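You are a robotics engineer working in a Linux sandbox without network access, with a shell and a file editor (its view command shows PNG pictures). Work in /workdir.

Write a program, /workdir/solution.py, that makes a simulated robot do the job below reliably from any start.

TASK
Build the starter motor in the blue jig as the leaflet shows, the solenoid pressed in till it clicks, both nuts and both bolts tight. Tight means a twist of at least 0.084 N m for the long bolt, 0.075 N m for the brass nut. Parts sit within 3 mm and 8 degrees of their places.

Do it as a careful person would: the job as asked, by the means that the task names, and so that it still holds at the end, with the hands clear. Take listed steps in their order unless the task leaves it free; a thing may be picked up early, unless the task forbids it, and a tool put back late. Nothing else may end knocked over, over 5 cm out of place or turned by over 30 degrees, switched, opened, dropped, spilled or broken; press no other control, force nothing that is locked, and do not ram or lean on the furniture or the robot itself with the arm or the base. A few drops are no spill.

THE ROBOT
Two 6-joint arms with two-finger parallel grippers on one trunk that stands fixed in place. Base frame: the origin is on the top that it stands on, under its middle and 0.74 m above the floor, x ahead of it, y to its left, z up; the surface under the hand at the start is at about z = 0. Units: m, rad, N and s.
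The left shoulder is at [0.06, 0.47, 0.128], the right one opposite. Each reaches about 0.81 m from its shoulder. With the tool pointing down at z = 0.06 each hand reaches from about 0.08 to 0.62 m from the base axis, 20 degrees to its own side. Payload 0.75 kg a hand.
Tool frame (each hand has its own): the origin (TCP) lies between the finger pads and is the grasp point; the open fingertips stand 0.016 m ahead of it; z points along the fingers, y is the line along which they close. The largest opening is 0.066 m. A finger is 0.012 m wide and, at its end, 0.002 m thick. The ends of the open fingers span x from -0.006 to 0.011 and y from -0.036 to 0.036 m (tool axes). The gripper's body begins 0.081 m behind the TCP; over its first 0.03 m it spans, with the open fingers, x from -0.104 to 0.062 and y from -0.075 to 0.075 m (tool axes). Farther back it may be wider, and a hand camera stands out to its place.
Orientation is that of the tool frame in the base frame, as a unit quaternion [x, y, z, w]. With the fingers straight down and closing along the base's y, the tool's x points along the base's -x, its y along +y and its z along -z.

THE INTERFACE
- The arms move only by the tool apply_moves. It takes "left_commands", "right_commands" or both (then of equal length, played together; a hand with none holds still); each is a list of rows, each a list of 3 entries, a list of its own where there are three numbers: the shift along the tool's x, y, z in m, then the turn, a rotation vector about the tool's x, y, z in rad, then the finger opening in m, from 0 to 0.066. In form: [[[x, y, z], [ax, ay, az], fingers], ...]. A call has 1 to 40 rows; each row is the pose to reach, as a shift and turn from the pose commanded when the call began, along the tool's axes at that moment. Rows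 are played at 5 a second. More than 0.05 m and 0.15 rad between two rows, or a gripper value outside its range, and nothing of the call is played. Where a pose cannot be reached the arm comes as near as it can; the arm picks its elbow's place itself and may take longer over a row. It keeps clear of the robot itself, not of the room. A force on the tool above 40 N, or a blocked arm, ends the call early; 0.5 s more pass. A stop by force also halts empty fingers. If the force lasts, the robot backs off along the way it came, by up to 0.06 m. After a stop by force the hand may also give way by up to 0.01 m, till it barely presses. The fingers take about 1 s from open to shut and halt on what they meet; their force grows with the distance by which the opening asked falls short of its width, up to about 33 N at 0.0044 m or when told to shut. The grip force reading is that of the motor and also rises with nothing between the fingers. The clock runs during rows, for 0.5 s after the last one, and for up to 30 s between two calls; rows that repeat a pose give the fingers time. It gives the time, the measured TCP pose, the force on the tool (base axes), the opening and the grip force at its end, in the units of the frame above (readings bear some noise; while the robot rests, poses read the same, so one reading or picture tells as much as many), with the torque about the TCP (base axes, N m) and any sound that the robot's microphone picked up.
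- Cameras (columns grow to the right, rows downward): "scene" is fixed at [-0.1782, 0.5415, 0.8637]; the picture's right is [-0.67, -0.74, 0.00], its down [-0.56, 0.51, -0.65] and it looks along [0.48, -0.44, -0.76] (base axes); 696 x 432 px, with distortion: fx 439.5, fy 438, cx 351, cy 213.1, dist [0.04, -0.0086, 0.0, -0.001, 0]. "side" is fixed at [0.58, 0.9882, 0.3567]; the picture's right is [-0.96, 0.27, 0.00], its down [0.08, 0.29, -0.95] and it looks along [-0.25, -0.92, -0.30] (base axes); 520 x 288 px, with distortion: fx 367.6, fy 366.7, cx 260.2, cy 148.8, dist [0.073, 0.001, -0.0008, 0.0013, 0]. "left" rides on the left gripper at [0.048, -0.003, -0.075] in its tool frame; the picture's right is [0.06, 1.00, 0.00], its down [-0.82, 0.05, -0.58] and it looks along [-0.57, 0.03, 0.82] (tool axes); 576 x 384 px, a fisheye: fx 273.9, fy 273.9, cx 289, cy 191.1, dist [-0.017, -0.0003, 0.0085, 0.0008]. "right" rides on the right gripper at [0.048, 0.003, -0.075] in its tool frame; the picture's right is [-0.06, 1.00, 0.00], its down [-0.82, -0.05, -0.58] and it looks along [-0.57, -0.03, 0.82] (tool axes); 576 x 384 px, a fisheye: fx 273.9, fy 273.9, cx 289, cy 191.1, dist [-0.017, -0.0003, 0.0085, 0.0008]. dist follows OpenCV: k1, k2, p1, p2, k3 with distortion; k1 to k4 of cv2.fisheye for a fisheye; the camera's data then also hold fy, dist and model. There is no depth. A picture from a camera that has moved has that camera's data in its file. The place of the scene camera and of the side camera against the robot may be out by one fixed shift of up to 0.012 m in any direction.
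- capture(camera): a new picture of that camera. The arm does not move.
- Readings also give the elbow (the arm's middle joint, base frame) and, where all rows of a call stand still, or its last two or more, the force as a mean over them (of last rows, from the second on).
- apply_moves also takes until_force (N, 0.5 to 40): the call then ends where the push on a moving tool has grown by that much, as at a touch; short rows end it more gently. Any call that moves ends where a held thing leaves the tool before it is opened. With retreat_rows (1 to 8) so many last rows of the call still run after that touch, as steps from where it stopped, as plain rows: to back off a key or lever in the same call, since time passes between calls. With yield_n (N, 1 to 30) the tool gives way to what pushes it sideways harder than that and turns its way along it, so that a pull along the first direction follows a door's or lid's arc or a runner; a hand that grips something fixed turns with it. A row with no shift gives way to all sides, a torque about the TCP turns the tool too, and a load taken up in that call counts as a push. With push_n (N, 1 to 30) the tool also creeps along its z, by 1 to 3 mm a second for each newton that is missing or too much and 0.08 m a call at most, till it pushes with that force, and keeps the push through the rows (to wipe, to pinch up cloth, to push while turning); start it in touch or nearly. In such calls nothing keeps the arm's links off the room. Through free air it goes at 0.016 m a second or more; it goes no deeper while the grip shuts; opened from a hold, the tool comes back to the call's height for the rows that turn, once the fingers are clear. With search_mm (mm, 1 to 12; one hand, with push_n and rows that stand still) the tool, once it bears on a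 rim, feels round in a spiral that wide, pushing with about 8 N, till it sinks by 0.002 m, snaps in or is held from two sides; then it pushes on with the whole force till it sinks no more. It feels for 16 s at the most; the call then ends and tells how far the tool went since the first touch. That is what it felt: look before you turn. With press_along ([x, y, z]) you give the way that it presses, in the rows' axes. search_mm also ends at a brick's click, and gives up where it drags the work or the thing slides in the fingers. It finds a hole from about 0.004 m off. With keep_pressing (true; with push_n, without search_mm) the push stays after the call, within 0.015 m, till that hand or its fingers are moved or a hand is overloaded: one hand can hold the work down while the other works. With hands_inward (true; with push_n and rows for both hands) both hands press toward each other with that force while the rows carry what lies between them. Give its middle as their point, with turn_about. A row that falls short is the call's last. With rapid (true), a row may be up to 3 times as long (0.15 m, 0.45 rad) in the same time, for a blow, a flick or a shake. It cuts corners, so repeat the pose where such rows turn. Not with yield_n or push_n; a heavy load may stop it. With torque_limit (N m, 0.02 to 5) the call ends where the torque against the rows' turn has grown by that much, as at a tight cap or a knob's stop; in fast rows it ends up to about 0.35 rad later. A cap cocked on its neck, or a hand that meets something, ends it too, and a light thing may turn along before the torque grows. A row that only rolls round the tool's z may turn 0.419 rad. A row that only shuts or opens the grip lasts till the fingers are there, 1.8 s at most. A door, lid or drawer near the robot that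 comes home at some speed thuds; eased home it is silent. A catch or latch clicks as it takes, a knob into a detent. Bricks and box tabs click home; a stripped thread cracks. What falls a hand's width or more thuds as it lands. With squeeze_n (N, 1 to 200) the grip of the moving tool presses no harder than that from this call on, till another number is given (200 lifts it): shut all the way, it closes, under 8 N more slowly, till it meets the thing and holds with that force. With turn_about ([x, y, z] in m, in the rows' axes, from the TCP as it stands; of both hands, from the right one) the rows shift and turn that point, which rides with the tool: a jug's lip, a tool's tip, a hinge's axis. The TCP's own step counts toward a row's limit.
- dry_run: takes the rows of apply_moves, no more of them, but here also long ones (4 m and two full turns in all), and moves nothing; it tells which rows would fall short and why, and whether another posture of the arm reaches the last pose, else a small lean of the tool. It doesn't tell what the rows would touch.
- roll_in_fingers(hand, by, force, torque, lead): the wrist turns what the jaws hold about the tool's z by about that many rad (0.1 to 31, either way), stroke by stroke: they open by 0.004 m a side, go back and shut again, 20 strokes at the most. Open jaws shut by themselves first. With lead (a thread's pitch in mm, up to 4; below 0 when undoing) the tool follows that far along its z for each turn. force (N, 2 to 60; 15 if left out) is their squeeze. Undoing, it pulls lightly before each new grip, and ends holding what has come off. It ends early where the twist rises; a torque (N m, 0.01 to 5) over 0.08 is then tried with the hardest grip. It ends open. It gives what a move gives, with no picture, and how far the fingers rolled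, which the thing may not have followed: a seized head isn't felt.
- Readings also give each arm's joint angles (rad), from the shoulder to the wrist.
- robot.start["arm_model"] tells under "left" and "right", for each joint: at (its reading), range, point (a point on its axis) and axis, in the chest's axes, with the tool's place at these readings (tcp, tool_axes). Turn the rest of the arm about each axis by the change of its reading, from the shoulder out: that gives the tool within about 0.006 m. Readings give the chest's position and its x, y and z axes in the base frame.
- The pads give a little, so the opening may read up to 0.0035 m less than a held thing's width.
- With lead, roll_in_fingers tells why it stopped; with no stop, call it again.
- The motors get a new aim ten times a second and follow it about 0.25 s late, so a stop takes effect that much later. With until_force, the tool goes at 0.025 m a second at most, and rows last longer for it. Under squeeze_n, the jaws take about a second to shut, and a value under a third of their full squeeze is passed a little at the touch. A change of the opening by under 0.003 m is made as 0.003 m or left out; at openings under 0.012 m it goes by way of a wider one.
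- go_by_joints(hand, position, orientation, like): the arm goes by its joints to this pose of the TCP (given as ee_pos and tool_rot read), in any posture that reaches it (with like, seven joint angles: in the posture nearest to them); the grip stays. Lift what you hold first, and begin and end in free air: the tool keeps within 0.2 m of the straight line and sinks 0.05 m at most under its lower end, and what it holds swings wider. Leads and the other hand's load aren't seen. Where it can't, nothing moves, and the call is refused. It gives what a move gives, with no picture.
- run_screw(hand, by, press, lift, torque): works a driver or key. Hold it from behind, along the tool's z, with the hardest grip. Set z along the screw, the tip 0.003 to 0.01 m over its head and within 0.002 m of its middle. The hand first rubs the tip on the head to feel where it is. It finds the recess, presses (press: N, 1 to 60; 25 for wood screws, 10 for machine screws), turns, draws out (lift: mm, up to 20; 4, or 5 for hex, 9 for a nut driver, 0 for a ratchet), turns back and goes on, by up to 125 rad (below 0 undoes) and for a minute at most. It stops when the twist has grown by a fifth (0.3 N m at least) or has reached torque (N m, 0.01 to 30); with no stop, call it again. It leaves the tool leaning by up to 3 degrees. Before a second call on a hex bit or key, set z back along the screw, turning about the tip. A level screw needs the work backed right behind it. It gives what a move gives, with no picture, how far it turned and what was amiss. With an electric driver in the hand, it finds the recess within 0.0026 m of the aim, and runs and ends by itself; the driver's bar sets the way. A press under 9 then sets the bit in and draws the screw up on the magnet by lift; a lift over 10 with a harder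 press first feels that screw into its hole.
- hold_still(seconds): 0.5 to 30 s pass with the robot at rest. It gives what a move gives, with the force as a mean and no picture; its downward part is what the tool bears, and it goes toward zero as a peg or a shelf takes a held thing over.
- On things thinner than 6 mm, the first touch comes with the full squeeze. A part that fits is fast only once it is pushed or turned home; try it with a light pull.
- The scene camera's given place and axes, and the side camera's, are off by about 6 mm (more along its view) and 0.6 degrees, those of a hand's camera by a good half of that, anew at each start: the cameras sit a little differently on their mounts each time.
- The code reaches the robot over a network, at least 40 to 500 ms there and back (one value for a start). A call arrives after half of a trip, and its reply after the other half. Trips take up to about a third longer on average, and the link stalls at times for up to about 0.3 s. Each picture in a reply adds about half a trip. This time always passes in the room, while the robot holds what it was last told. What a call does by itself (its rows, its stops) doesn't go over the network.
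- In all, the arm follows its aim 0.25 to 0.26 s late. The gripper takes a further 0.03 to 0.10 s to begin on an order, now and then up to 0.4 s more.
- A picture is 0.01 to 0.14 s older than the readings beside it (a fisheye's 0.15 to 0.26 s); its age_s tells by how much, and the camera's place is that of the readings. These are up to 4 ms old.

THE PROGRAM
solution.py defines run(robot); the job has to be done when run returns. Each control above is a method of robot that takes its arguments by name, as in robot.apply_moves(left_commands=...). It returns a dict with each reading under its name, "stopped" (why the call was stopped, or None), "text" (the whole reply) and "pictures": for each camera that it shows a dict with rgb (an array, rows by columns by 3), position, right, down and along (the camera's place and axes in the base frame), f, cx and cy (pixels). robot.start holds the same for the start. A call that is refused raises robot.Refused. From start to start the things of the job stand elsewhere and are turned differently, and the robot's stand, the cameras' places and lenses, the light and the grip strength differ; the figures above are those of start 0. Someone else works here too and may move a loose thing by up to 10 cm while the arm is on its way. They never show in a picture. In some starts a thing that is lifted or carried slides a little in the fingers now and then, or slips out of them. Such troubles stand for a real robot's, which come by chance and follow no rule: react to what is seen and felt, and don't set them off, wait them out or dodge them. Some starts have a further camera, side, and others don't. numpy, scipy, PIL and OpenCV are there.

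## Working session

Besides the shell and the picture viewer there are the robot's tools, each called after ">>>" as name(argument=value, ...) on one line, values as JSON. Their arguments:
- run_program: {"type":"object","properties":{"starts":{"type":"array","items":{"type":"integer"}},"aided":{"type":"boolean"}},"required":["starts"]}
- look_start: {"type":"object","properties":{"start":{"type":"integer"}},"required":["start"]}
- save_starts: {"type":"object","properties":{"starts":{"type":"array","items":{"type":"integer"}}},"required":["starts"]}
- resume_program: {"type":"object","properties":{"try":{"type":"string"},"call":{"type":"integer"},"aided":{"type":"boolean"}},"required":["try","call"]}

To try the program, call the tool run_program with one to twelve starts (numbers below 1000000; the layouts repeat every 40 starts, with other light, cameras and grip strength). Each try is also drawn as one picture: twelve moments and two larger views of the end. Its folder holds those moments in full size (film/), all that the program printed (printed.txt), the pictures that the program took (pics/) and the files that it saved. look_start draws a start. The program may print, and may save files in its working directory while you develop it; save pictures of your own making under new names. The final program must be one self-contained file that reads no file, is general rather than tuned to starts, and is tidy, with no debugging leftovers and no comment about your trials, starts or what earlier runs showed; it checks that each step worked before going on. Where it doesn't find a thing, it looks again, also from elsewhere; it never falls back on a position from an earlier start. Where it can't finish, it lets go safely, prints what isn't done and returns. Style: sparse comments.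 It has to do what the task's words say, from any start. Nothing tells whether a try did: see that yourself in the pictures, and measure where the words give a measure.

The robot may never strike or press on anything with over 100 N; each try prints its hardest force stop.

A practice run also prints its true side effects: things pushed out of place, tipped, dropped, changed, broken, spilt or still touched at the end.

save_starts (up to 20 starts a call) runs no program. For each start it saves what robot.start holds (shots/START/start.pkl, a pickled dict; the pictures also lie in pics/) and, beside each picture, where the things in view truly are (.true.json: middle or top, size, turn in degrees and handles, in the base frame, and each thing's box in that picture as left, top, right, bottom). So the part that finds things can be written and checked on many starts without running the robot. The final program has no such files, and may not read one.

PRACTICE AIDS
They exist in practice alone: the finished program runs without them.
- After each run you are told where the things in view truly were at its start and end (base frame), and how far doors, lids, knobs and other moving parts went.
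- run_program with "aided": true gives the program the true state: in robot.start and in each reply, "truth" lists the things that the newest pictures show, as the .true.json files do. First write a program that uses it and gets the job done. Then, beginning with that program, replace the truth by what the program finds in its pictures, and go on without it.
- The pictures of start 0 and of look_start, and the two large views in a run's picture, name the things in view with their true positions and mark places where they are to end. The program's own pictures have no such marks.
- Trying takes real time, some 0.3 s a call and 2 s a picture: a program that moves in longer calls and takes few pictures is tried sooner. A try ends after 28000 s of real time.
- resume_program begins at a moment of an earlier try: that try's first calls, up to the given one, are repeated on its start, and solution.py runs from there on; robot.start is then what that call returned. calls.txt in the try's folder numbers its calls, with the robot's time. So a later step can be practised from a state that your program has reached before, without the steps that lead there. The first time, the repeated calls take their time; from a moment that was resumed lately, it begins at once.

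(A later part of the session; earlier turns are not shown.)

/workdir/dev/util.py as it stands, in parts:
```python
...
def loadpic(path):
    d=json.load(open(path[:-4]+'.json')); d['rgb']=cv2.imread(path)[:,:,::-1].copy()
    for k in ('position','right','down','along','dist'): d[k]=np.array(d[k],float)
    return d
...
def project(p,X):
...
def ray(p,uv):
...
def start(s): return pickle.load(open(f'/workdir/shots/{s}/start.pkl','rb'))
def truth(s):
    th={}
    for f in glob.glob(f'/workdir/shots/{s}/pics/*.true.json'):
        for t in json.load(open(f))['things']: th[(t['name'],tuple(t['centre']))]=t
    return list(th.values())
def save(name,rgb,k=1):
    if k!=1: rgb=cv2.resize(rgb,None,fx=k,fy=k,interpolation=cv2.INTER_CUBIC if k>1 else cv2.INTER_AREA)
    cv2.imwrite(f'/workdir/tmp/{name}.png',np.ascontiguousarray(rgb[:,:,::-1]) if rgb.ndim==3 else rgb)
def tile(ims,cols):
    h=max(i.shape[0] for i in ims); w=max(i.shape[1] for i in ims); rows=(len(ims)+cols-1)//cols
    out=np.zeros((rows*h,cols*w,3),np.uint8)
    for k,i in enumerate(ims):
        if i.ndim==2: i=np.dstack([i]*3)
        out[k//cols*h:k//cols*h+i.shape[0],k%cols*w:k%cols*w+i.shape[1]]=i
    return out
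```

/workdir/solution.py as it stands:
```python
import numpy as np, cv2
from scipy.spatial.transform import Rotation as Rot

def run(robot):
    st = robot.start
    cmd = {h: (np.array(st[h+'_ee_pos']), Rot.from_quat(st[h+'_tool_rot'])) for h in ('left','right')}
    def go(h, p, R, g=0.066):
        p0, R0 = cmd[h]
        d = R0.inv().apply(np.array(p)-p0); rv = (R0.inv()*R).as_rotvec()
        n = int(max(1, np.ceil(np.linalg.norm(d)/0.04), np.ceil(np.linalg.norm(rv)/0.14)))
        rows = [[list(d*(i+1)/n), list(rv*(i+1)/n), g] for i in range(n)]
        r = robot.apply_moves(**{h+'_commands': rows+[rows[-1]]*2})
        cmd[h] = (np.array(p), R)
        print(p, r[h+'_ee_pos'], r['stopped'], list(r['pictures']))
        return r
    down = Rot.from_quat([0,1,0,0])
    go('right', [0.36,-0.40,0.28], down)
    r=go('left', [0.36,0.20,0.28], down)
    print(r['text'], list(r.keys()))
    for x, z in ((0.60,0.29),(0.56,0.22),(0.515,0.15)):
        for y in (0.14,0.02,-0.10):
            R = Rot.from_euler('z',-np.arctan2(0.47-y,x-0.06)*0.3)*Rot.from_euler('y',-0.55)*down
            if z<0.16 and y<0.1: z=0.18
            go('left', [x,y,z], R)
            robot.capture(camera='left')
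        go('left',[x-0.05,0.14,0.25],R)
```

View /workdir/runs/004_start0/film.png

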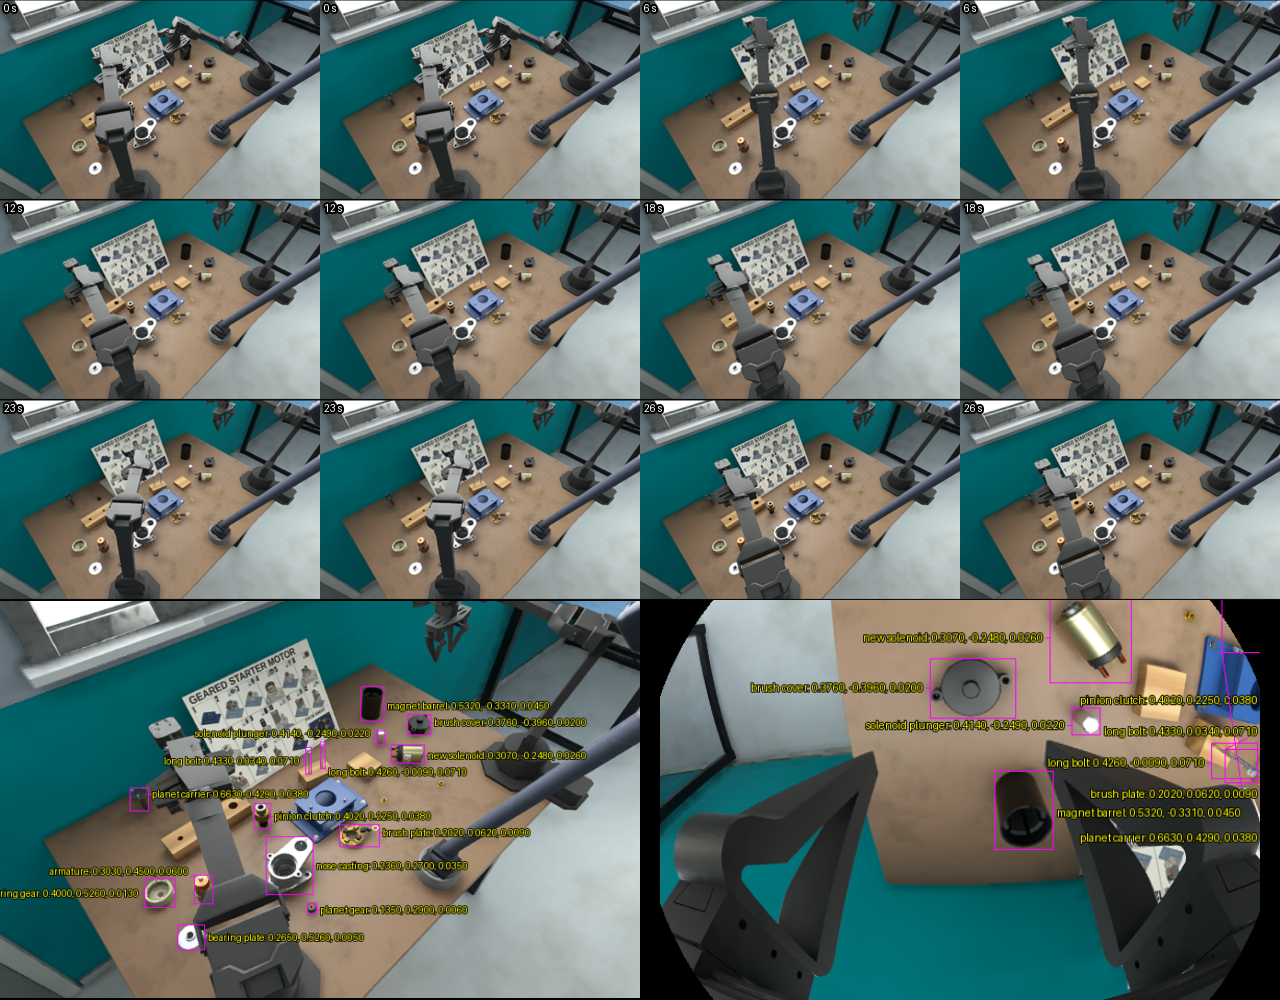

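```bash
cd /workdir/dev; cat > kin0.py <<'E'
from util import *
def fk_model(m,q):
    R=np.eye(3); t=np.zeros(3)
    for i in range(7):
        a=np.array(m['axis'][i]); 
        if not a.any(): continue
        a=a/np.linalg.norm(a); p=np.array(m['point'][i]); Q=Rot.from_rotvec(a*(q[i]-m['at'][i])).as_matrix()
        t=t+R@(p-Q@p); R=R@Q
    return R@np.array(m['tcp'])+t, R@np.array(m['tool_axes']).T
if __name__=='__main__':
  for s in (0,1):
    st=start(s)
    for h in ('left','right'):
        m=st['arm_model'][h]
        print(h,fk_model(m,np.zeros(7)))
        R=np.eye(3); t=np.zeros(3)
        for i in range(7):
            a=np.array(m['axis'][i]); 
            if not a.any(): continue
            p=np.array(m['point'][i]); print(i,R@p+t,R@a); Q=Rot.from_rotvec(a*(-m['at'][i])).as_matrix()
            t=t+R@(p-Q@p); R=R@Q
E
python3 kin0.py
```

```text
left (array([0.1195, 0.4699, 0.7998]), array([[ 1.    ,  0.0008, -0.0007],
       [-0.0008,  1.    ,  0.    ],
       [ 0.0008,  0.    ,  1.    ]]))
0 [ 0.06   0.47  -0.048] [ 0.  0. -1.]
1 [0.06 0.47 0.  ] [-0.0001  1.      0.    ]
3 [0.1196 0.47   0.3001] [-0.0001  1.     -0.    ]
4 [0.1196 0.47   0.5   ] [ 0.  0. -1.]
5 [0.1196 0.47   0.6001] [-0.  1.  0.]
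6 [0.1197 0.47   0.7048] [-0.0001 -0.     -1.    ]
right (array([ 0.1195, -0.4699,  0.7997]), array([[ 1.    , -0.0007, -0.0007],
       [ 0.0007,  1.    ,  0.    ],
       [ 0.0007, -0.0001,  1.    ]]))
0 [ 0.06  -0.47  -0.048] [0. 0. 1.]
1 [ 0.06 -0.47  0.  ] [0. 1. 0.]
3 [ 0.1196 -0.47    0.3   ] [ 0.  1. -0.]
4 [ 0.1196 -0.47    0.5   ] [ 0.0001 -0.0001  1.    ]
5 [ 0.1196 -0.4701  0.6   ] [0.0001 1.     0.    ]
6 [ 0.1196 -0.47    0.7047] [0.0001 0.     1.    ]
left (array([0.1195, 0.4701, 0.7998]), array([[ 1.    ,  0.0008, -0.0008],
       [-0.0008,  1.    , -0.    ],
       [ 0.0008, -0.    ,  1.    ]]))
0 [ 0.06   0.47  -0.048] [ 0.  0. -1.]
1 [0.06 0.47 0.  ] [-0.  1.  0.]
3 [0.1196 0.47   0.3001] [-0.  1. -0.]
4 [0.1196 0.4699 0.5   ] [ 0. -0. -1.]
5 [0.1196 0.47   0.6001] [-0.  1.  0.]
6 [0.1196 0.47   0.7048] [-0.0001  0.     -1.    ]
right (array([ 0.1194, -0.47  ,  0.7998]), array([[ 1.    , -0.0009, -0.0007],
       [ 0.0008,  1.    , -0.0001],
       [ 0.0008,  0.    ,  1.    ]]))
0 [ 0.06  -0.47  -0.048] [0. 0. 1.]
1 [ 0.06 -0.47  0.  ] [-0.0001  1.      0.    ]
3 [ 0.1195 -0.47    0.3001] [-0.0001  1.      0.    ]
4 [ 0.1195 -0.4701  0.5   ] [-0.  0.  1.]
5 [ 0.1195 -0.4701  0.6   ] [-0.      1.0001  0.    ]
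6 [ 0.1195 -0.47    0.7047] [-0.0001 -0.0001  1.    ]
```

```bash
cd /workdir/dev; cat > core0.py <<'E'
import numpy as np, cv2, time, pickle
from scipy.spatial.transform import Rotation as Rot
np.set_printoptions(precision=4,suppress=True,linewidth=170)
SIDE = {'left': 1.0, 'right': -1.0}
UPPER = np.hypot(0.0596, 0.3); BEND = np.arctan2(0.0596, 0.3); FORE = 0.3; WRIST = 0.1997
DOWN = np.diag([-1.0, 1.0, -1.0])
def rx(a): c,s=np.cos(a),np.sin(a); return np.array([[1,0,0],[0,c,-s],[0,s,c]])
def ry(a): c,s=np.cos(a),np.sin(a); return np.array([[c,0,s],[0,1,0],[-s,0,c]])
def rz(a): c,s=np.cos(a),np.sin(a); return np.array([[c,-s,0],[s,c,0],[0,0,1]])
def shoulder(h): return np.array([0.06, 0.47*SIDE[h], 0.128])
def ik(h,p,R):
    w=p-WRIST*R[:,2]-shoulder(h); d=np.linalg.norm(w)
    if d>UPPER+FORE-0.002 or d<0.05: return None
    az=np.arctan2(w[1],w[0]); el=np.arctan2(np.hypot(w[0],w[1]),w[2])
    a=np.arccos(np.clip((UPPER**2+d*d-FORE**2)/(2*UPPER*d),-1,1)); b=np.arccos(np.clip((d*d-UPPER**2-FORE**2)/(2*UPPER*FORE),-1,1))
    q1=el-a-BEND; q3=b+BEND
    M=(rz(az)@ry(q1+q3)).T@R
    q5=np.arccos(np.clip(M[2,2],-1,1)); q4=np.arctan2(M[1,2],M[0,2]); q6=np.arctan2(M[2,1],-M[2,0])
    return np.array([az,q1,q3,q4,q5,q6])
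def ok(q): return q is not None and -1.8<q[1]<1.21 and q[2]<3.09 and abs(q[3])<3.0 and q[4]<2.19 and abs(q[5])<3.03
class Arm:
    def __init__(s,robot,h): s.r=robot; s.h=h; s.g=0.066; s.read(robot.start)
    def read(s,r):
        s.last=r; h=s.h; s.p=np.array(r[h+'_ee_pos']); s.R=Rot.from_quat(r[h+'_tool_rot']).as_matrix(); s.F=np.array(r.get(h+'_mean force',r[h+'_wrist_force'])); s.gap=r[h+'_finger_gap']
    def go(s,p,R=None,g=None,step=0.04,hold=2,**kw):
        R=s.R if R is None else R; p=np.array(p,float)
        if not ok(ik(s.h,p,R)): print('UNREACHABLE',p,ik(s.h,p,R)); return None
        if g is not None: s.g=g
        d=s.R.T@(p-s.p); rv=Rot.from_matrix(s.R.T@R).as_rotvec()
        n=int(max(1,np.ceil(np.linalg.norm(d)/step),np.ceil(np.linalg.norm(rv)/0.14)))
        rows=[[list(d*(i+1)/n),list(rv*(i+1)/n),s.g] for i in range(n)]
        r=s.r.apply_moves(**{s.h+'_commands':(rows+[rows[-1]]*hold)[:40]},**kw); s.read(r)
        if r['stopped']: print('stopped',r['stopped'])
        return r
    def snap(s): return s.r.capture(camera=s.h)['pictures'][s.h]
E
cat > e1.py <<'E'
def run(robot):
    L=Arm(robot,'left'); R=Arm(robot,'right')
    R.go([0.36,-0.40,0.28],DOWN)
    L.go([0.36,0.25,0.28],DOWN)
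    b=np.array([0.535,0,0]); up=np.array([0.15,0,0.25]); up/=np.linalg.norm(up); n=np.array([-up[2],0,up[0]])
    for A,ys in ((L,(0.14,0.03)),(R,(-0.12,))):
      for y in ys:
        for s in (0.26,0.18,0.11):
            T=rz(-0.45*SIDE[A.h])@ry(-0.95)@DOWN
            p=b+up*s+n*0.045+[0,y,0.02]
            if y<0.1 and s<0.12: p=p+[0.0,0,0.03]
            print(p,ik(A.h,p,T))
            if A.go(p,T): A.snap()
        A.go(b+up*0.26+n*0.1+[0,y,0.02],T)
      A.go([0.36,0.4*SIDE[A.h],0.28],DOWN)
E
cat core0.py e1.py > ../solution.py
```

```text
(no output)
```

>>> run_program(starts=[0])

```text
start 0: the program ran to its end; ended at 31 s after 23 calls; force stops 0; side effects: none; picture: runs/005_start0/film.png
truly, at the start (base frame, m): nose casting middle [0.236, 0.27, 0.035], turned -78.0 degrees; pinion clutch middle [0.402, 0.225, 0.038], turned -6.0 degrees; ring gear middle [0.4, 0.526, 0.013], turned 11.0 degrees; planet carrier middle [0.663, 0.429, 0.038], turned -55.0 degrees; planet gear middle [0.599, 0.306, 0.006], turned 108.0 degrees; planet gear middle [0.135, 0.29, 0.006], turned -6.0 degrees; planet gear middle [0.204, 0.434, 0.006], turned 86.0 degrees; bearing plate middle [0.265, 0.526, 0.005], turned -9.0 degrees; armature middle [0.303, 0.45, 0.06], turned -107.0 degrees; magnet barrel middle [0.532, -0.331, 0.045], turned -131.0 degrees; solenoid plunger middle [0.414, -0.249, 0.022], turned 80.0 degrees; brush plate middle [0.202, 0.062, 0.009], turned -123.0 degrees; brush cover middle [0.376, -0.396, 0.02], turned -168.0 degrees; new solenoid middle [0.307, -0.248, 0.026], turned 43.0 degrees; long bolt middle [0.433, 0.034, 0.071], turned -101.0 degrees; long bolt middle [0.426, -0.009, 0.071], turned -101.0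 degrees
truly, at the end (base frame, m): nose casting middle [0.236, 0.27, 0.035], turned -78.0 degrees; pinion clutch middle [0.402, 0.225, 0.038], turned -6.0 degrees; ring gear middle [0.4, 0.526, 0.013], turned 11.0 degrees; planet carrier middle [0.663, 0.429, 0.038], turned -55.0 degrees; planet gear middle [0.599, 0.306, 0.006], turned 108.0 degrees; planet gear middle [0.135, 0.29, 0.006], turned -6.0 degrees; planet gear middle [0.204, 0.434, 0.006], turned 86.0 degrees; bearing plate middle [0.265, 0.526, 0.005], turned -9.0 degrees; armature middle [0.303, 0.45, 0.06], turned -107.0 degrees; magnet barrel middle [0.532, -0.331, 0.045], turned -131.0 degrees; solenoid plunger middle [0.414, -0.249, 0.022], turned 80.0 degrees; brush plate middle [0.202, 0.062, 0.009], turned -123.0 degrees; brush cover middle [0.376, -0.396, 0.02], turned -168.0 degrees; new solenoid middle [0.307, -0.248, 0.026], turned 43.0 degrees; long bolt middle [0.433, 0.034, 0.071], turned -101.0 degrees; long bolt middle [0.426, -0.009, 0.071], turned -101.0 degrees
[0.6302 0.14   0.2661] [-0.549   0.5066  0.9946  0.1257  0.6966 -0.1543]
[0.589  0.14   0.1975] [-0.5955  0.3942  1.4067  0.2989  0.4121 -0.3602]
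[0.553  0.14   0.1375] [-0.6422  0.3694  1.6592  0.7438  0.2315 -0.8431]
[0.6302 0.03   0.2661] None
UNREACHABLE [0.6302 0.03   0.2661] None
[0.589  0.03   0.1975] [-0.7676  0.6659  0.9496  0.4351  0.6468 -0.5441]
[0.553  0.03   0.1675] [-0.817   0.576   1.208   0.6211  0.5253 -0.7743]
[ 0.6302 -0.12    0.2661] [ 0.5827  0.5576  0.9089 -0.161   0.7357  0.1973]
[ 0.589  -0.12    0.1975] [ 0.6305  0.434   1.3432 -0.3457  0.4455  0.42  ]
[ 0.553  -0.12    0.1675] [ 0.6782  0.3677  1.5531 -0.5902  0.3369  0.698 ]
```

```bash
cd /workdir/dev; python3 -c "
from util import *
fs=sorted(glob.glob('../runs/005_start0/pics/0[0-9][0-9]_*.png'))
fs=[f for f in fs if '/000' not in f]; print(fs)
save('o',tile([loadpic(f)['rgb'][::-1,::-1] for f in fs],3))
"
```

```text
['../runs/005_start0/pics/005_left.png', '../runs/005_start0/pics/007_left.png', '../runs/005_start0/pics/009_left.png', '../runs/005_start0/pics/013_left.png', '../runs/005_start0/pics/015_left.png', '../runs/005_start0/pics/021_right.png', '../runs/005_start0/pics/023_right.png', '../runs/005_start0/pics/025_right.png']
```

View /workdir/tmp/o.png

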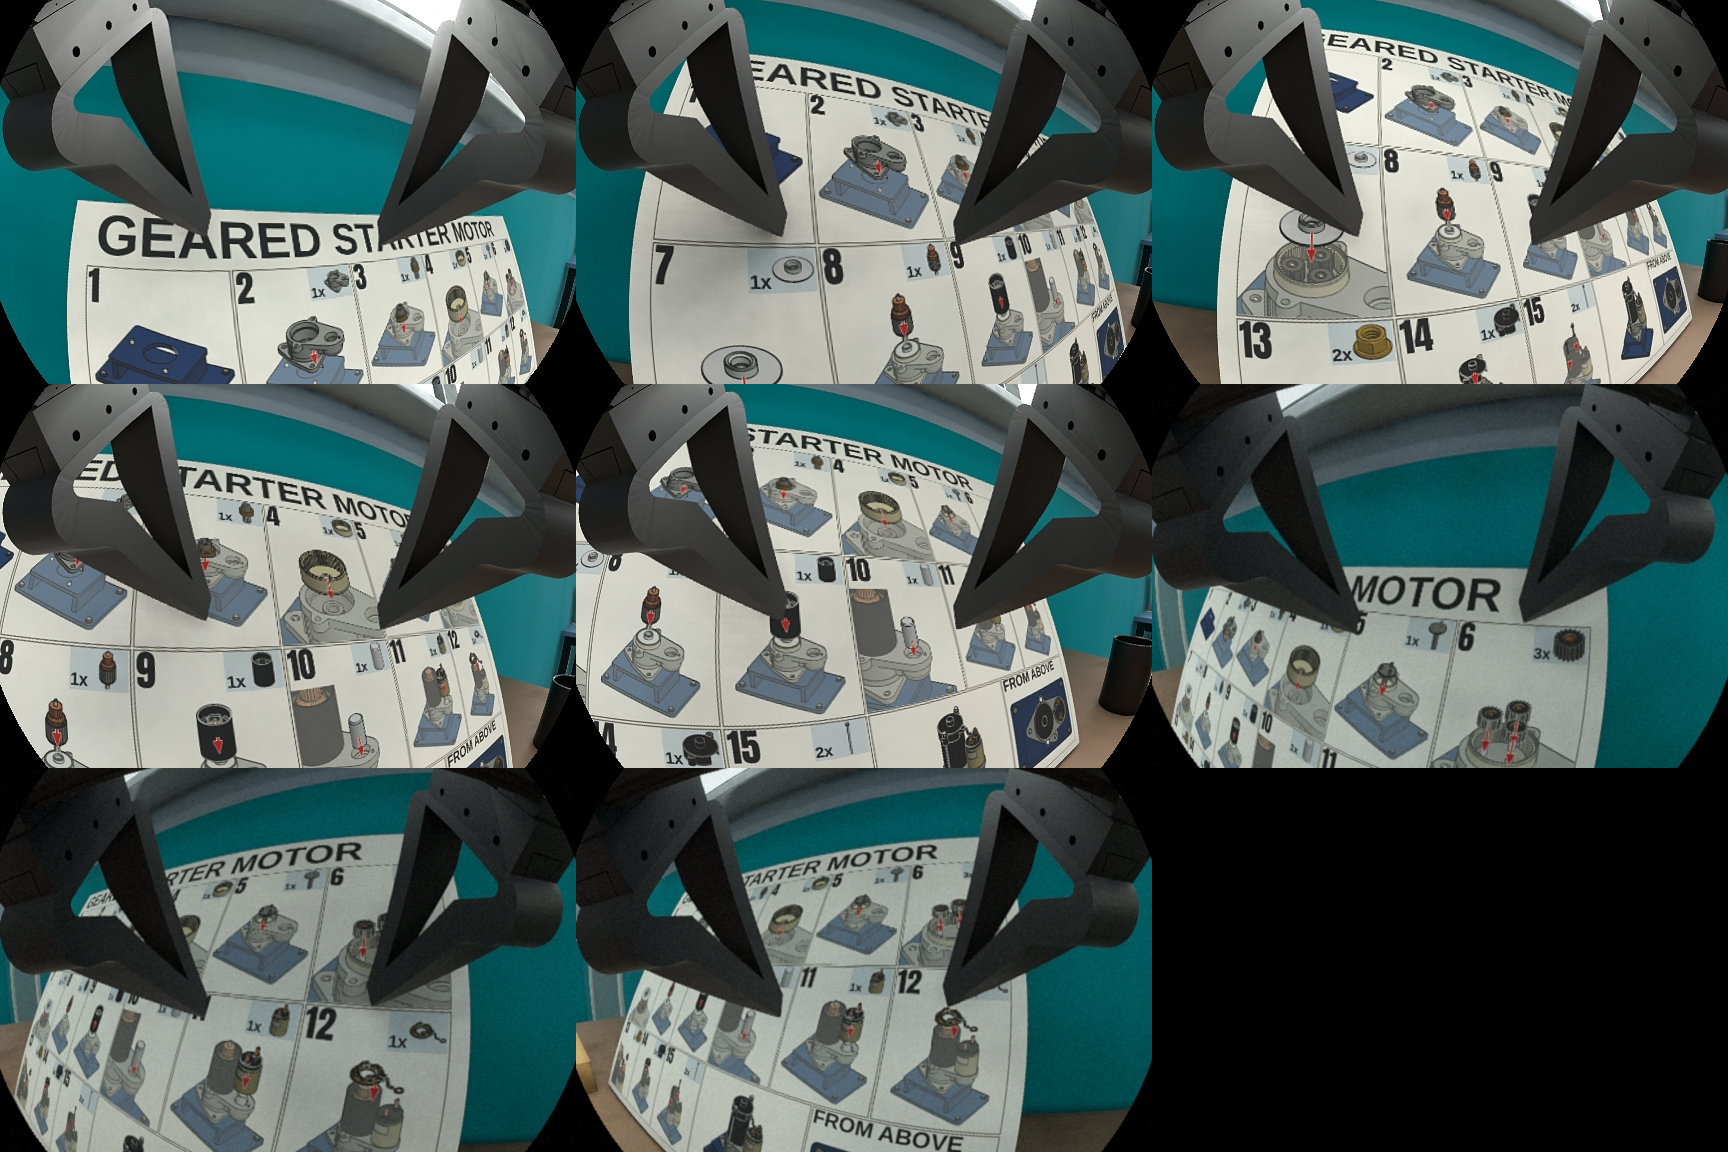

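```bash
cd /workdir/dev; python3 -c "
from util import *
for s in range(40):
    p=start(s)['pictures']; o=[]
    for h in ('left','right'):
        g=cv2.cvtColor(p[h]['rgb'],cv2.COLOR_RGB2GRAY).astype(float); l=np.abs(cv2.Laplacian(g,cv2.CV_64F))[20:300,100:480]
        o.append((round(g[20:300,100:480].mean()),round(np.median(l),1),round(np.percentile(l,98))))
    print(s,*o,end=' | ')
"
cat > e1.py <<'E'
def run(robot):
    L=Arm(robot,'left'); R=Arm(robot,'right')
    R.go([0.36,-0.40,0.28],DOWN)
    L.go([0.36,0.25,0.28],DOWN)
    b=np.array([0.535,0,0]); up=np.array([0.15,0,0.25]); up/=np.linalg.norm(up); n=np.array([-up[2],0,up[0]])
    for A,ys in ((L,(0.17,0.10,0.04)),(R,(-0.03,-0.09,-0.15))):
      for y in ys:
        for s,t in ((0.20,-0.75),(0.12,-0.6),(0.05,-0.45)):
            p=b+up*s+n*0.032+[0,y,0.0]
            if s<0.1: p=p+[0.0,0,0.0]
            if s<0.1 and y<0.08: p=b+up*0.09+n*0.03+[0,y,0]; t=-0.15
            for k in np.arange(0,1,0.1):
                T=rz(-k*SIDE[A.h])@ry(t-k*0.5)@DOWN
                if ok(ik(A.h,p,T)): break
            print(p,k)
            if A.go(p,T): A.snap()
        A.go(b+up*0.20+n*0.07+[0,y,0.0],rz(-0.5*SIDE[A.h])@ry(-0.9)@DOWN)
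      A.go([0.36,0.4*SIDE[A.h],0.28],DOWN)
E
cat core0.py e1.py > ../solution.py
```

```text
0 (120, np.float64(2.0), 91) (117, np.float64(5.0), 50) | 1 (109, np.float64(2.0), 22) (97, np.float64(5.0), 57) | 2 (76, np.float64(2.0), 24) (75, np.float64(2.0), 15) | 3 (93, np.float64(2.0), 35) (112, np.float64(5.0), 86) | 4 (111, np.float64(3.0), 57) (105, np.float64(5.0), 75) | 5 (121, np.float64(2.0), 88) (111, np.float64(2.0), 53) | 6 (94, np.float64(5.0), 46) (102, np.float64(6.0), 65) | 7 (98, np.float64(3.0), 39) (102, np.float64(3.0), 51) | 8 (133, np.float64(6.0), 74) (127, np.float64(6.0), 73) | 9 (90, np.float64(2.0), 39) (85, np.float64(3.0), 21) | 10 (131, np.float64(2.0), 58) (104, np.float64(2.0), 68) | 11 (104, np.float64(3.0), 29) (101, np.float64(2.0), 23) | 12 (126, np.float64(3.0), 76) (142, np.float64(4.0), 31) | 13 (74, np.float64(5.0), 39) (106, np.float64(4.0), 59) | 14 (69, np.float64(3.0), 22) (95, np.float64(4.0), 38) | 15 (107, np.float64(4.0), 47) (123, np.float64(2.0), 42) | 16 (107, np.float64(2.0), 31) (104, np.float64(3.0), 61) | 17 (97, np.float64(4.0), 53) (76, np.float64(3.0), 26) | 18 (102, np.float64(4.0), 28) (102, np.float64(4.0), 32) | 19 (114, np.float64(4.0), 96) (97, np.float64(2.0), 10) | 20 (97, np.float64(3.0), 46) (94, np.float64(2.0), 40) | 21 (98, np.float64(5.0), 70) (111, np.float64(3.0), 37) | 22 (120, np.float64(3.0), 48) (128, np.float64(3.0), 84) | 23 (121, np.float64(4.0), 60) (118, np.float64(2.0), 43) | 24 (106, np.float64(3.0), 81) (97, np.float64(3.0), 43) | 25 (92, np.float64(3.0), 74) (87, np.float64(5.0), 22) | 26 (96, np.float64(5.0), 46) (91, np.float64(3.0), 53) | 27 (121, np.float64(3.0), 83) (117, np.float64(5.0), 43) | 28 (83, np.float64(3.0), 57) (111, np.float64(3.0), 75) | 29 (96, np.float64(2.0), 55)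 (107, np.float64(4.0), 58) | 30 (83, np.float64(3.0), 54) (115, np.float64(6.0), 28) | 31 (113, np.float64(4.0), 50) (119, np.float64(4.0), 40) | 32 (102, np.float64(4.0), 69) (125, np.float64(6.0), 30) | 33 (93, np.float64(3.0), 29) (93, np.float64(4.0), 54) | 34 (100, np.float64(2.0), 48) (87, np.float64(5.0), 18) | 35 (117, np.float64(4.0), 43) (122, np.float64(2.0), 46) | 36 (100, np.float64(5.0), 68) (97, np.float64(5.0), 84) | 37 (85, np.float64(3.0), 24) (116, np.float64(3.0), 54) | 38 (101, np.float64(2.0), 39) (97, np.float64(3.0), 39) | 39 (90, np.float64(4.0), 51) (103, np.float64(4.0), 40) | 
```

>>> run_program(starts=[10])

```text
start 10: the program ran to its end; ended at 57 s after 46 calls; force stops 0; side effects: none; picture: runs/006_start10/film.png
truly, at the start (base frame, m): nose casting middle [0.315, 0.212, 0.035], turned -102.0 degrees; pinion clutch middle [0.567, 0.224, 0.038], turned -176.0 degrees; ring gear middle [0.583, 0.362, 0.013], turned -61.0 degrees; planet carrier middle [0.252, 0.357, 0.038], turned 127.0 degrees; planet gear middle [0.239, 0.086, 0.006], turned -24.0 degrees; planet gear middle [0.184, 0.111, 0.006], turned 162.0 degrees; planet gear middle [0.206, 0.251, 0.006], turned 96.0 degrees; bearing plate middle [0.442, 0.015, 0.005], turned 166.0 degrees; armature middle [0.472, 0.42, 0.06], turned -100.0 degrees; magnet barrel middle [0.583, -0.402, 0.045], turned 69.0 degrees; solenoid plunger middle [0.224, -0.331, 0.022], turned -32.0 degrees; brush plate middle [0.252, -0.21, 0.016], turned -154.0 degrees; brush cover middle [0.19, -0.082, 0.02], turned -88.0 degrees; new solenoid middle [0.398, -0.414, 0.026], turned 106.0 degrees; long bolt middle [0.478, -0.195, 0.071], turned -111.0 degrees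; long bolt middle [0.463, -0.236, 0.071], turned -111.0 degrees
truly, at the end (base frame, m): nose casting middle [0.315, 0.212, 0.035], turned -102.0 degrees; pinion clutch middle [0.567, 0.224, 0.038], turned -176.0 degrees; ring gear middle [0.583, 0.362, 0.013], turned -61.0 degrees; planet carrier middle [0.252, 0.357, 0.038], turned 127.0 degrees; planet gear middle [0.239, 0.086, 0.006], turned -24.0 degrees; planet gear middle [0.184, 0.111, 0.006], turned 162.0 degrees; planet gear middle [0.206, 0.251, 0.006], turned 96.0 degrees; bearing plate middle [0.442, 0.015, 0.005], turned 166.0 degrees; armature middle [0.472, 0.42, 0.06], turned -100.0 degrees; magnet barrel middle [0.583, -0.402, 0.045], turned 69.0 degrees; solenoid plunger middle [0.224, -0.331, 0.022], turned -32.0 degrees; brush plate middle [0.252, -0.21, 0.016], turned -154.0 degrees; brush cover middle [0.19, -0.082, 0.02], turned -88.0 degrees; new solenoid middle [0.398, -0.414, 0.026], turned 106.0 degrees; long bolt middle [0.478, -0.195, 0.071], turned -111.0 degrees; long bolt middle [0.463, -0.236, 0.071], turned -111.0 degrees
[0.6105 0.17   0.188 ] 0.0
[0.5693 0.17   0.1194] 0.0
[0.5333 0.17   0.0593] 0.0
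[0.6105 0.1    0.188 ] 0.0
[0.5693 0.1    0.1194] 0.0
[0.5333 0.1    0.0593] 0.0
[0.6105 0.04   0.188 ] 0.2
[0.5693 0.04   0.1194] 0.1
[0.5556 0.04   0.0926] 0.5
[ 0.6105 -0.03    0.188 ] 0.30000000000000004
[ 0.5693 -0.03    0.1194] 0.1
[ 0.5556 -0.03    0.0926] 0.6000000000000001
[ 0.6105 -0.09    0.188 ] 0.0
[ 0.5693 -0.09    0.1194] 0.0
[ 0.5556 -0.09    0.0926] 0.2
[ 0.6105 -0.15    0.188 ] 0.0
[ 0.5693 -0.15    0.1194] 0.0
[ 0.5556 -0.15    0.0926] 0.0
```

```bash
cd /workdir/dev; cat > leaf.py <<'E'
from util import *
fs=sorted(glob.glob('../runs/006_start10/pics/0[0-9][0-9]_*.png'))
fs=[f for f in fs if '/000' not in f]
b=np.array([0.535,0,0]); up=np.array([0.15,0,0.25]); up/=np.linalg.norm(up)
ys=np.repeat([0.17,0.10,0.04,-0.03,-0.09,-0.15],3)
out=[]
for f,y in zip(fs,ys):
    p=loadpic(f)
    c=p['position']; n=np.array([-up[2],0,up[0]]); d=ray(p,np.array([289,100.])); X0=c+d*((b-c)@n)/(d@n)
    u,v=np.meshgrid(np.arange(-0.05,0.05,0.00025),np.arange(-0.045,0.045,0.00025))
    X=X0+u[...,None]*[0,-1,0]-v[...,None]*up
    uv=project(p,X).astype(np.float32)
    out.append(cv2.remap(p['rgb'],uv[...,0],uv[...,1],cv2.INTER_CUBIC))
save('o',tile([out[i] for i in [0,3,6,1,4,7,2,5,8]],3))
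save('o2',tile([out[i+9] for i in [0,3,6,1,4,7,2,5,8]],3))
E
python3 leaf.py
```

```text
(no output)
```

View /workdir/tmp/o.png

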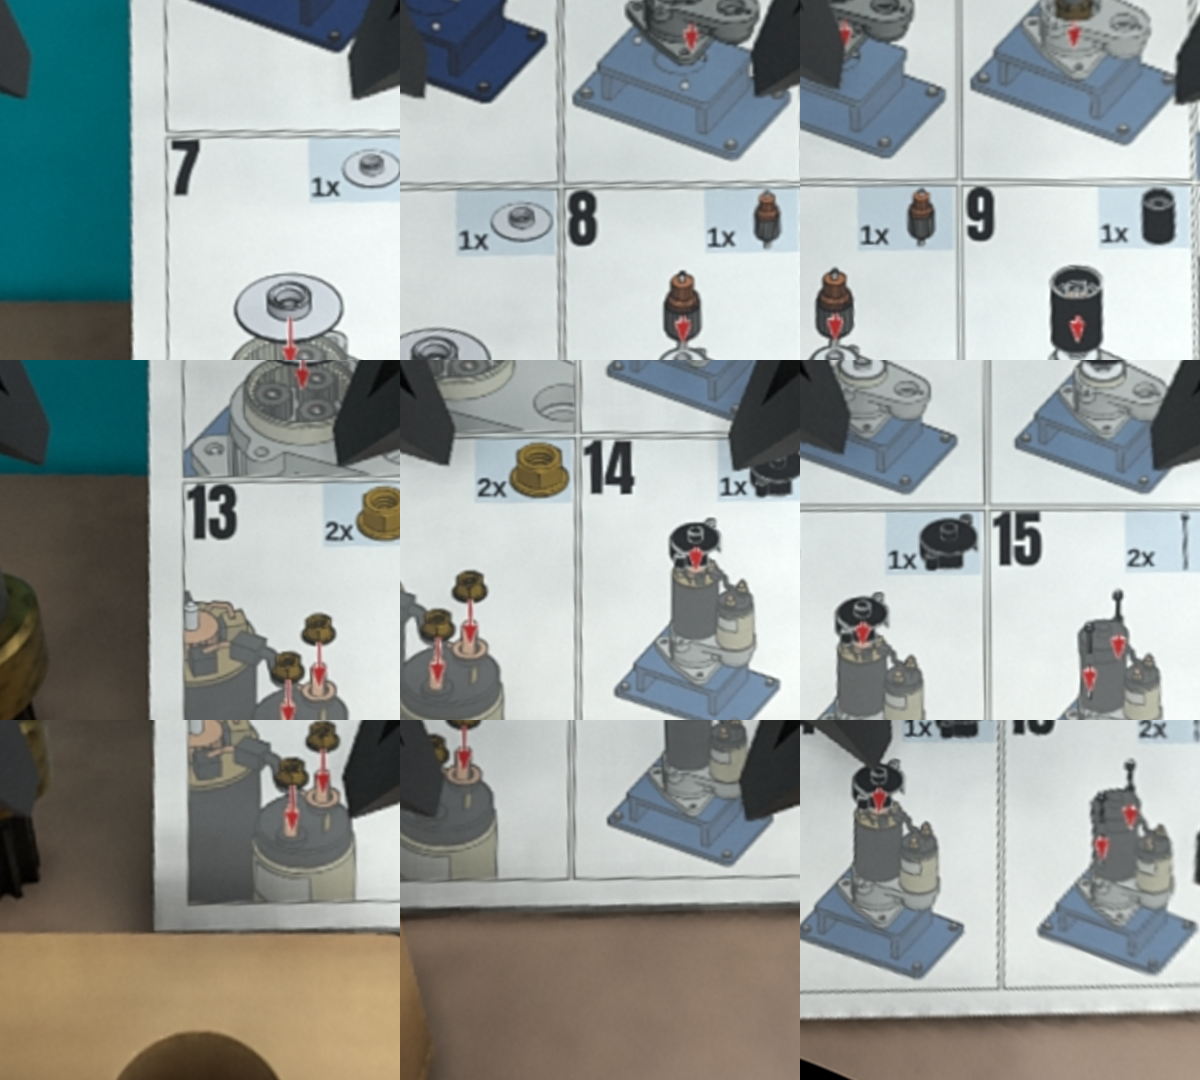

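View /workdir/tmp/o2.png

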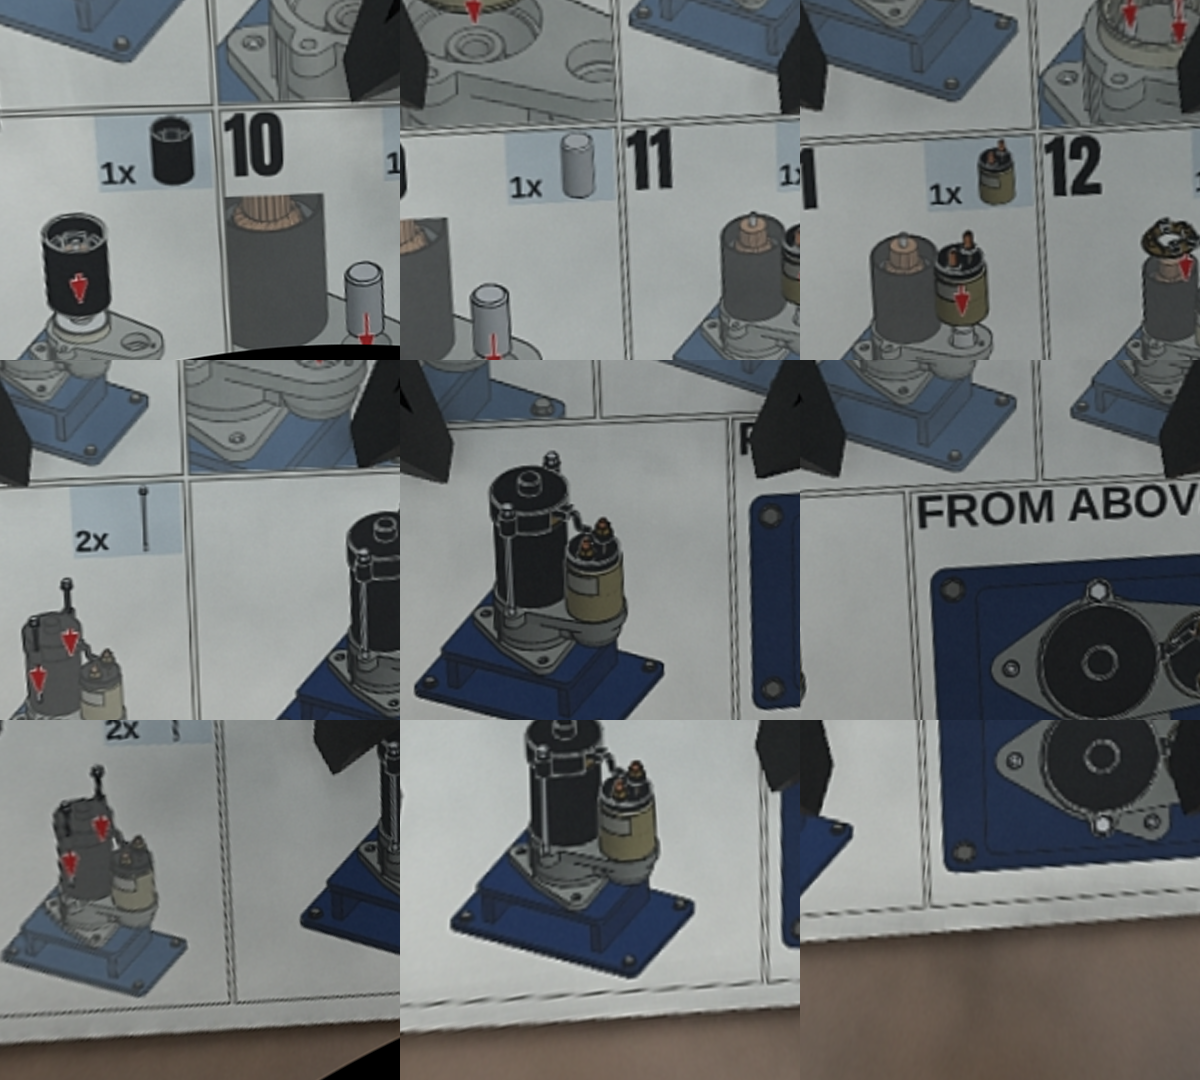

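```bash
cd /workdir/dev; python3 -c "
from util import *
fs=sorted(glob.glob('../runs/006_start10/pics/0[0-9][0-9]_*.png'))
fs=[f for f in fs if '/000' not in f]
a=loadpic(fs[17])['rgb'][::-1,::-1]; b=loadpic(fs[16])['rgb'][::-1,::-1]; c=loadpic(fs[13])['rgb'][::-1,::-1]
g=lambda x:(255*(x/255.)**0.6).astype(np.uint8)
save('o',g(np.hstack([a[90:290,180:460],b[184:384,200:480]])),2.6)
"
```

```text
(no output)
```

View /workdir/tmp/o.png

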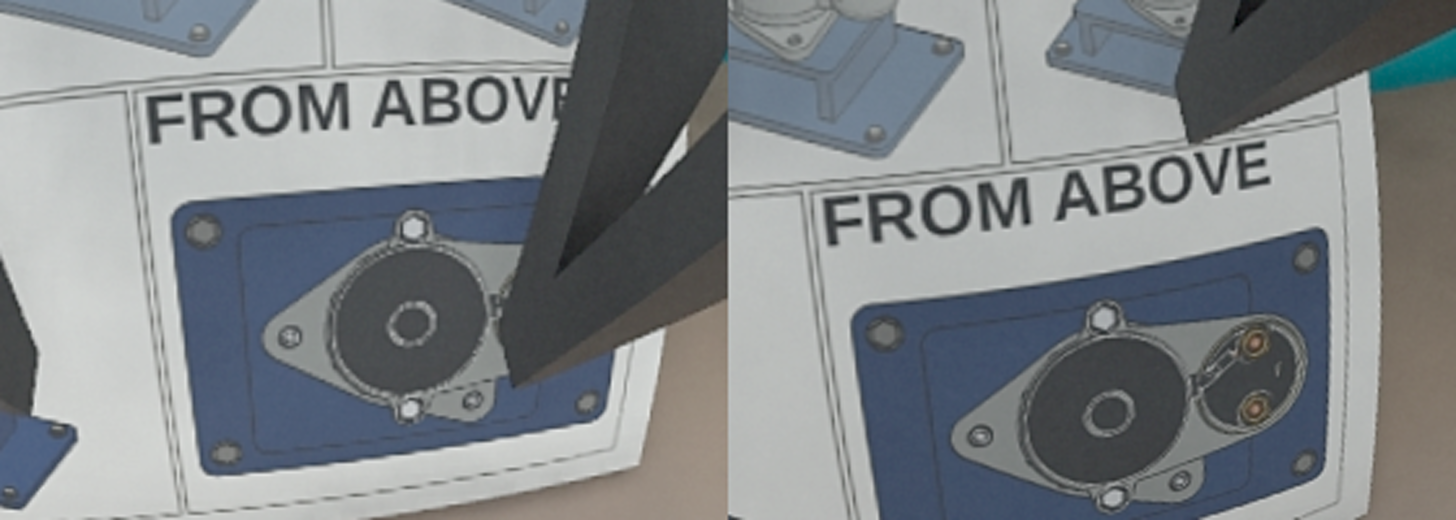

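```bash
cd /workdir/dev; cat > e2.py <<'E'
CAM=np.array([0.048,0,-0.075])
def run(robot):
    arms={h:Arm(robot,h) for h in SIDE}
    th={}
    for t in robot.start['truth']: th[(t['name'],tuple(t['centre']))]=t
    print(len(th))
    arms['right'].go([0.33,-0.45,0.28],DOWN); arms['left'].go([0.33,0.45,0.28],DOWN)
    items=[(n,np.array(c),t['foot_top_z'][1]) for (n,c),t in th.items()]+[('jig',np.array([0.33,0.045,0.04]),0.06),('rack',np.array([0.47,0.33,0.03]),0.05),('pad',np.array([0.36,-0.13,0.03]),0.04)]
    seen=set(); log=[]
    for h in SIDE:
      A=arms[h]
      for n,c,top in items:
        if n in seen: continue
        if (h=='left')!=(c[1]>0): continue
        seen.add(n)
        az=np.arctan2(*(c-shoulder(h))[1::-1])
        for yaw,tilt in ((0,0.45),(0,-0.05),(0,-0.5),(1.6,-0.1),(-1.6,-0.1)):
            done=False
            for dist in (0.13,0.15,0.17,0.19,0.22):
                T=rz(az+yaw)@ry(tilt)@DOWN
                d=T@np.array([-np.sin(0.33),0,np.cos(0.33)])
                p=c-d*(dist+(0.03 if n in('jig','rack','nose casting','long bolt') else 0))-T@CAM
                if p[2]>max(top+0.03,0.05) and ok(ik(h,p,T)): done=True; break
            if not done: continue
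            hi=p.copy(); hi[2]=max(p[2],0.17)
            if np.linalg.norm(A.p-p)>0.0:
                u=A.p.copy(); u[2]=max(u[2],0.17)
                if u[2]>A.p[2]+0.01: A.go(u)
                for q in (0.5,):
                    pass
                A.go(hi,T,hold=0)
            A.go(p,T); pic=A.snap(); log.append((n,yaw,tilt,pic))
      u=A.p.copy(); u[2]=0.2; A.go(u); A.go([0.33,0.45*SIDE[h],0.28],DOWN)
    pickle.dump(log,open('log.pkl','wb'))
E
cat core0.py e2.py > ../solution.py
```

```text
(no output)
```

>>> run_program(starts=[10], aided=true)

```text
start 10: the program ran to its end; ended at 328 s after 250 calls; force stops 0; side effects: none; picture: runs/007_start10/film.png
truly, at the start (base frame, m): nose casting middle [0.315, 0.212, 0.035], turned -102.0 degrees; pinion clutch middle [0.567, 0.224, 0.038], turned -176.0 degrees; ring gear middle [0.583, 0.362, 0.013], turned -61.0 degrees; planet carrier middle [0.252, 0.357, 0.038], turned 127.0 degrees; planet gear middle [0.239, 0.086, 0.006], turned -24.0 degrees; planet gear middle [0.184, 0.111, 0.006], turned 162.0 degrees; planet gear middle [0.206, 0.251, 0.006], turned 96.0 degrees; bearing plate middle [0.442, 0.015, 0.005], turned 166.0 degrees; armature middle [0.472, 0.42, 0.06], turned -100.0 degrees; magnet barrel middle [0.583, -0.402, 0.045], turned 69.0 degrees; solenoid plunger middle [0.224, -0.331, 0.022], turned -32.0 degrees; brush plate middle [0.252, -0.21, 0.016], turned -154.0 degrees; brush cover middle [0.19, -0.082, 0.02], turned -88.0 degrees; new solenoid middle [0.398, -0.414, 0.026], turned 106.0 degrees; long bolt middle [0.478, -0.195, 0.071], turned -111.0 degrees; long bolt middle [0.463, -0.236, 0.071], turned -111.0 degrees
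truly, at the end (base frame, m): nose casting middle [0.315, 0.212, 0.035], turned -102.0 degrees; pinion clutch middle [0.567, 0.224, 0.038], turned -176.0 degrees; ring gear middle [0.583, 0.362, 0.013], turned -61.0 degrees; planet carrier middle [0.252, 0.357, 0.038], turned 127.0 degrees; planet gear middle [0.239, 0.086, 0.006], turned -24.0 degrees; planet gear middle [0.184, 0.111, 0.006], turned 162.0 degrees; planet gear middle [0.206, 0.251, 0.006], turned 96.0 degrees; bearing plate middle [0.442, 0.015, 0.005], turned 166.0 degrees; armature middle [0.472, 0.42, 0.06], turned -100.0 degrees; magnet barrel middle [0.583, -0.402, 0.045], turned 69.0 degrees; solenoid plunger middle [0.224, -0.331, 0.022], turned -32.0 degrees; brush plate middle [0.252, -0.21, 0.016], turned -154.0 degrees; brush cover middle [0.19, -0.082, 0.02], turned -88.0 degrees; new solenoid middle [0.398, -0.414, 0.026], turned 106.0 degrees; long bolt middle [0.478, -0.195, 0.071], turned -111.0 degrees; long bolt middle [0.463, -0.236, 0.071], turned -111.0 degrees
16
UNREACHABLE [0.5606 0.2098 0.17  ] None
UNREACHABLE [0.5631 0.206  0.17  ] None
UNREACHABLE [0.5742 0.2378 0.17  ] None
UNREACHABLE [0.5623 0.2104 0.17  ] None
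UNREACHABLE [0.4442 0.0123 0.17  ] None
UNREACHABLE [0.446  0.0111 0.17  ] None
UNREACHABLE [0.4982 0.3204 0.17  ] [-0.329   0.7862  0.6103 -0.      2.1951 -0.    ]
UNREACHABLE [0.4979 0.3208 0.17  ] [-0.3245  0.7861  0.6111 -0.0111  2.1967 -0.0074]
UNREACHABLE [0.4711 0.3314 0.2   ] [-0.3211  0.3246  1.2278 -0.0089  1.6809 -3.0579]
UNREACHABLE [ 0.3773 -0.1104  0.17  ] None
UNREACHABLE [ 0.3791 -0.1108  0.17  ] None
UNREACHABLE [ 0.3589 -0.1279  0.2   ] [ 0.8574  0.3995  1.112  -0.0109  1.7143 -3.0522]
```

```bash
ls /workdir/runs/*/ | tail -8
```

```text
/workdir/runs/007_start10/:
calls.txt
film
film.png
log.pkl
pics
printed.txt
solution.py
```

```bash
cd /workdir/dev; cat > show.py <<'E'
from util import *
import sys
log=pickle.load(open('../runs/007_start10/log.pkl','rb'))
def rect(p,d,fov,n=300):
    d=d/np.linalg.norm(d); r=np.cross(d,[0,0,1.]) if abs(d[2])<0.97 else -p['right']; r=r-d*(r@d); r/=np.linalg.norm(r); dn=np.cross(d,r)
    u,v=np.meshgrid(np.linspace(-fov,fov,n),np.linspace(-fov,fov,n))
    uv=project(p,p['position']+d+u[...,None]*r+v[...,None]*dn).astype(np.float32)
    return cv2.remap(p['rgb'],uv[...,0],uv[...,1],cv2.INTER_CUBIC)
C={t['name']:np.array(t['centre']) for t in truth(10)[::-1]}
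if __name__=='__main__':
    rows=[]
    for n in sys.argv[1:]:
        n,f=n.split(':'); ims=[]
        for m,yaw,tilt,p in log:
            if m==n:
                im=rect(p,ray(p,np.array([289,120.])),float(f)); ims.append((255*(im/255.)**0.75).astype(np.uint8))
        ims+= [ims[0]*0]*(5-len(ims)); rows+=ims
    save('o',tile(rows,5))
E
python3 show.py "nose casting:0.55" "pinion clutch:0.36" "ring gear:0.35" "planet carrier:0.36" "jig:0.6"
```

```text
(no output)
```

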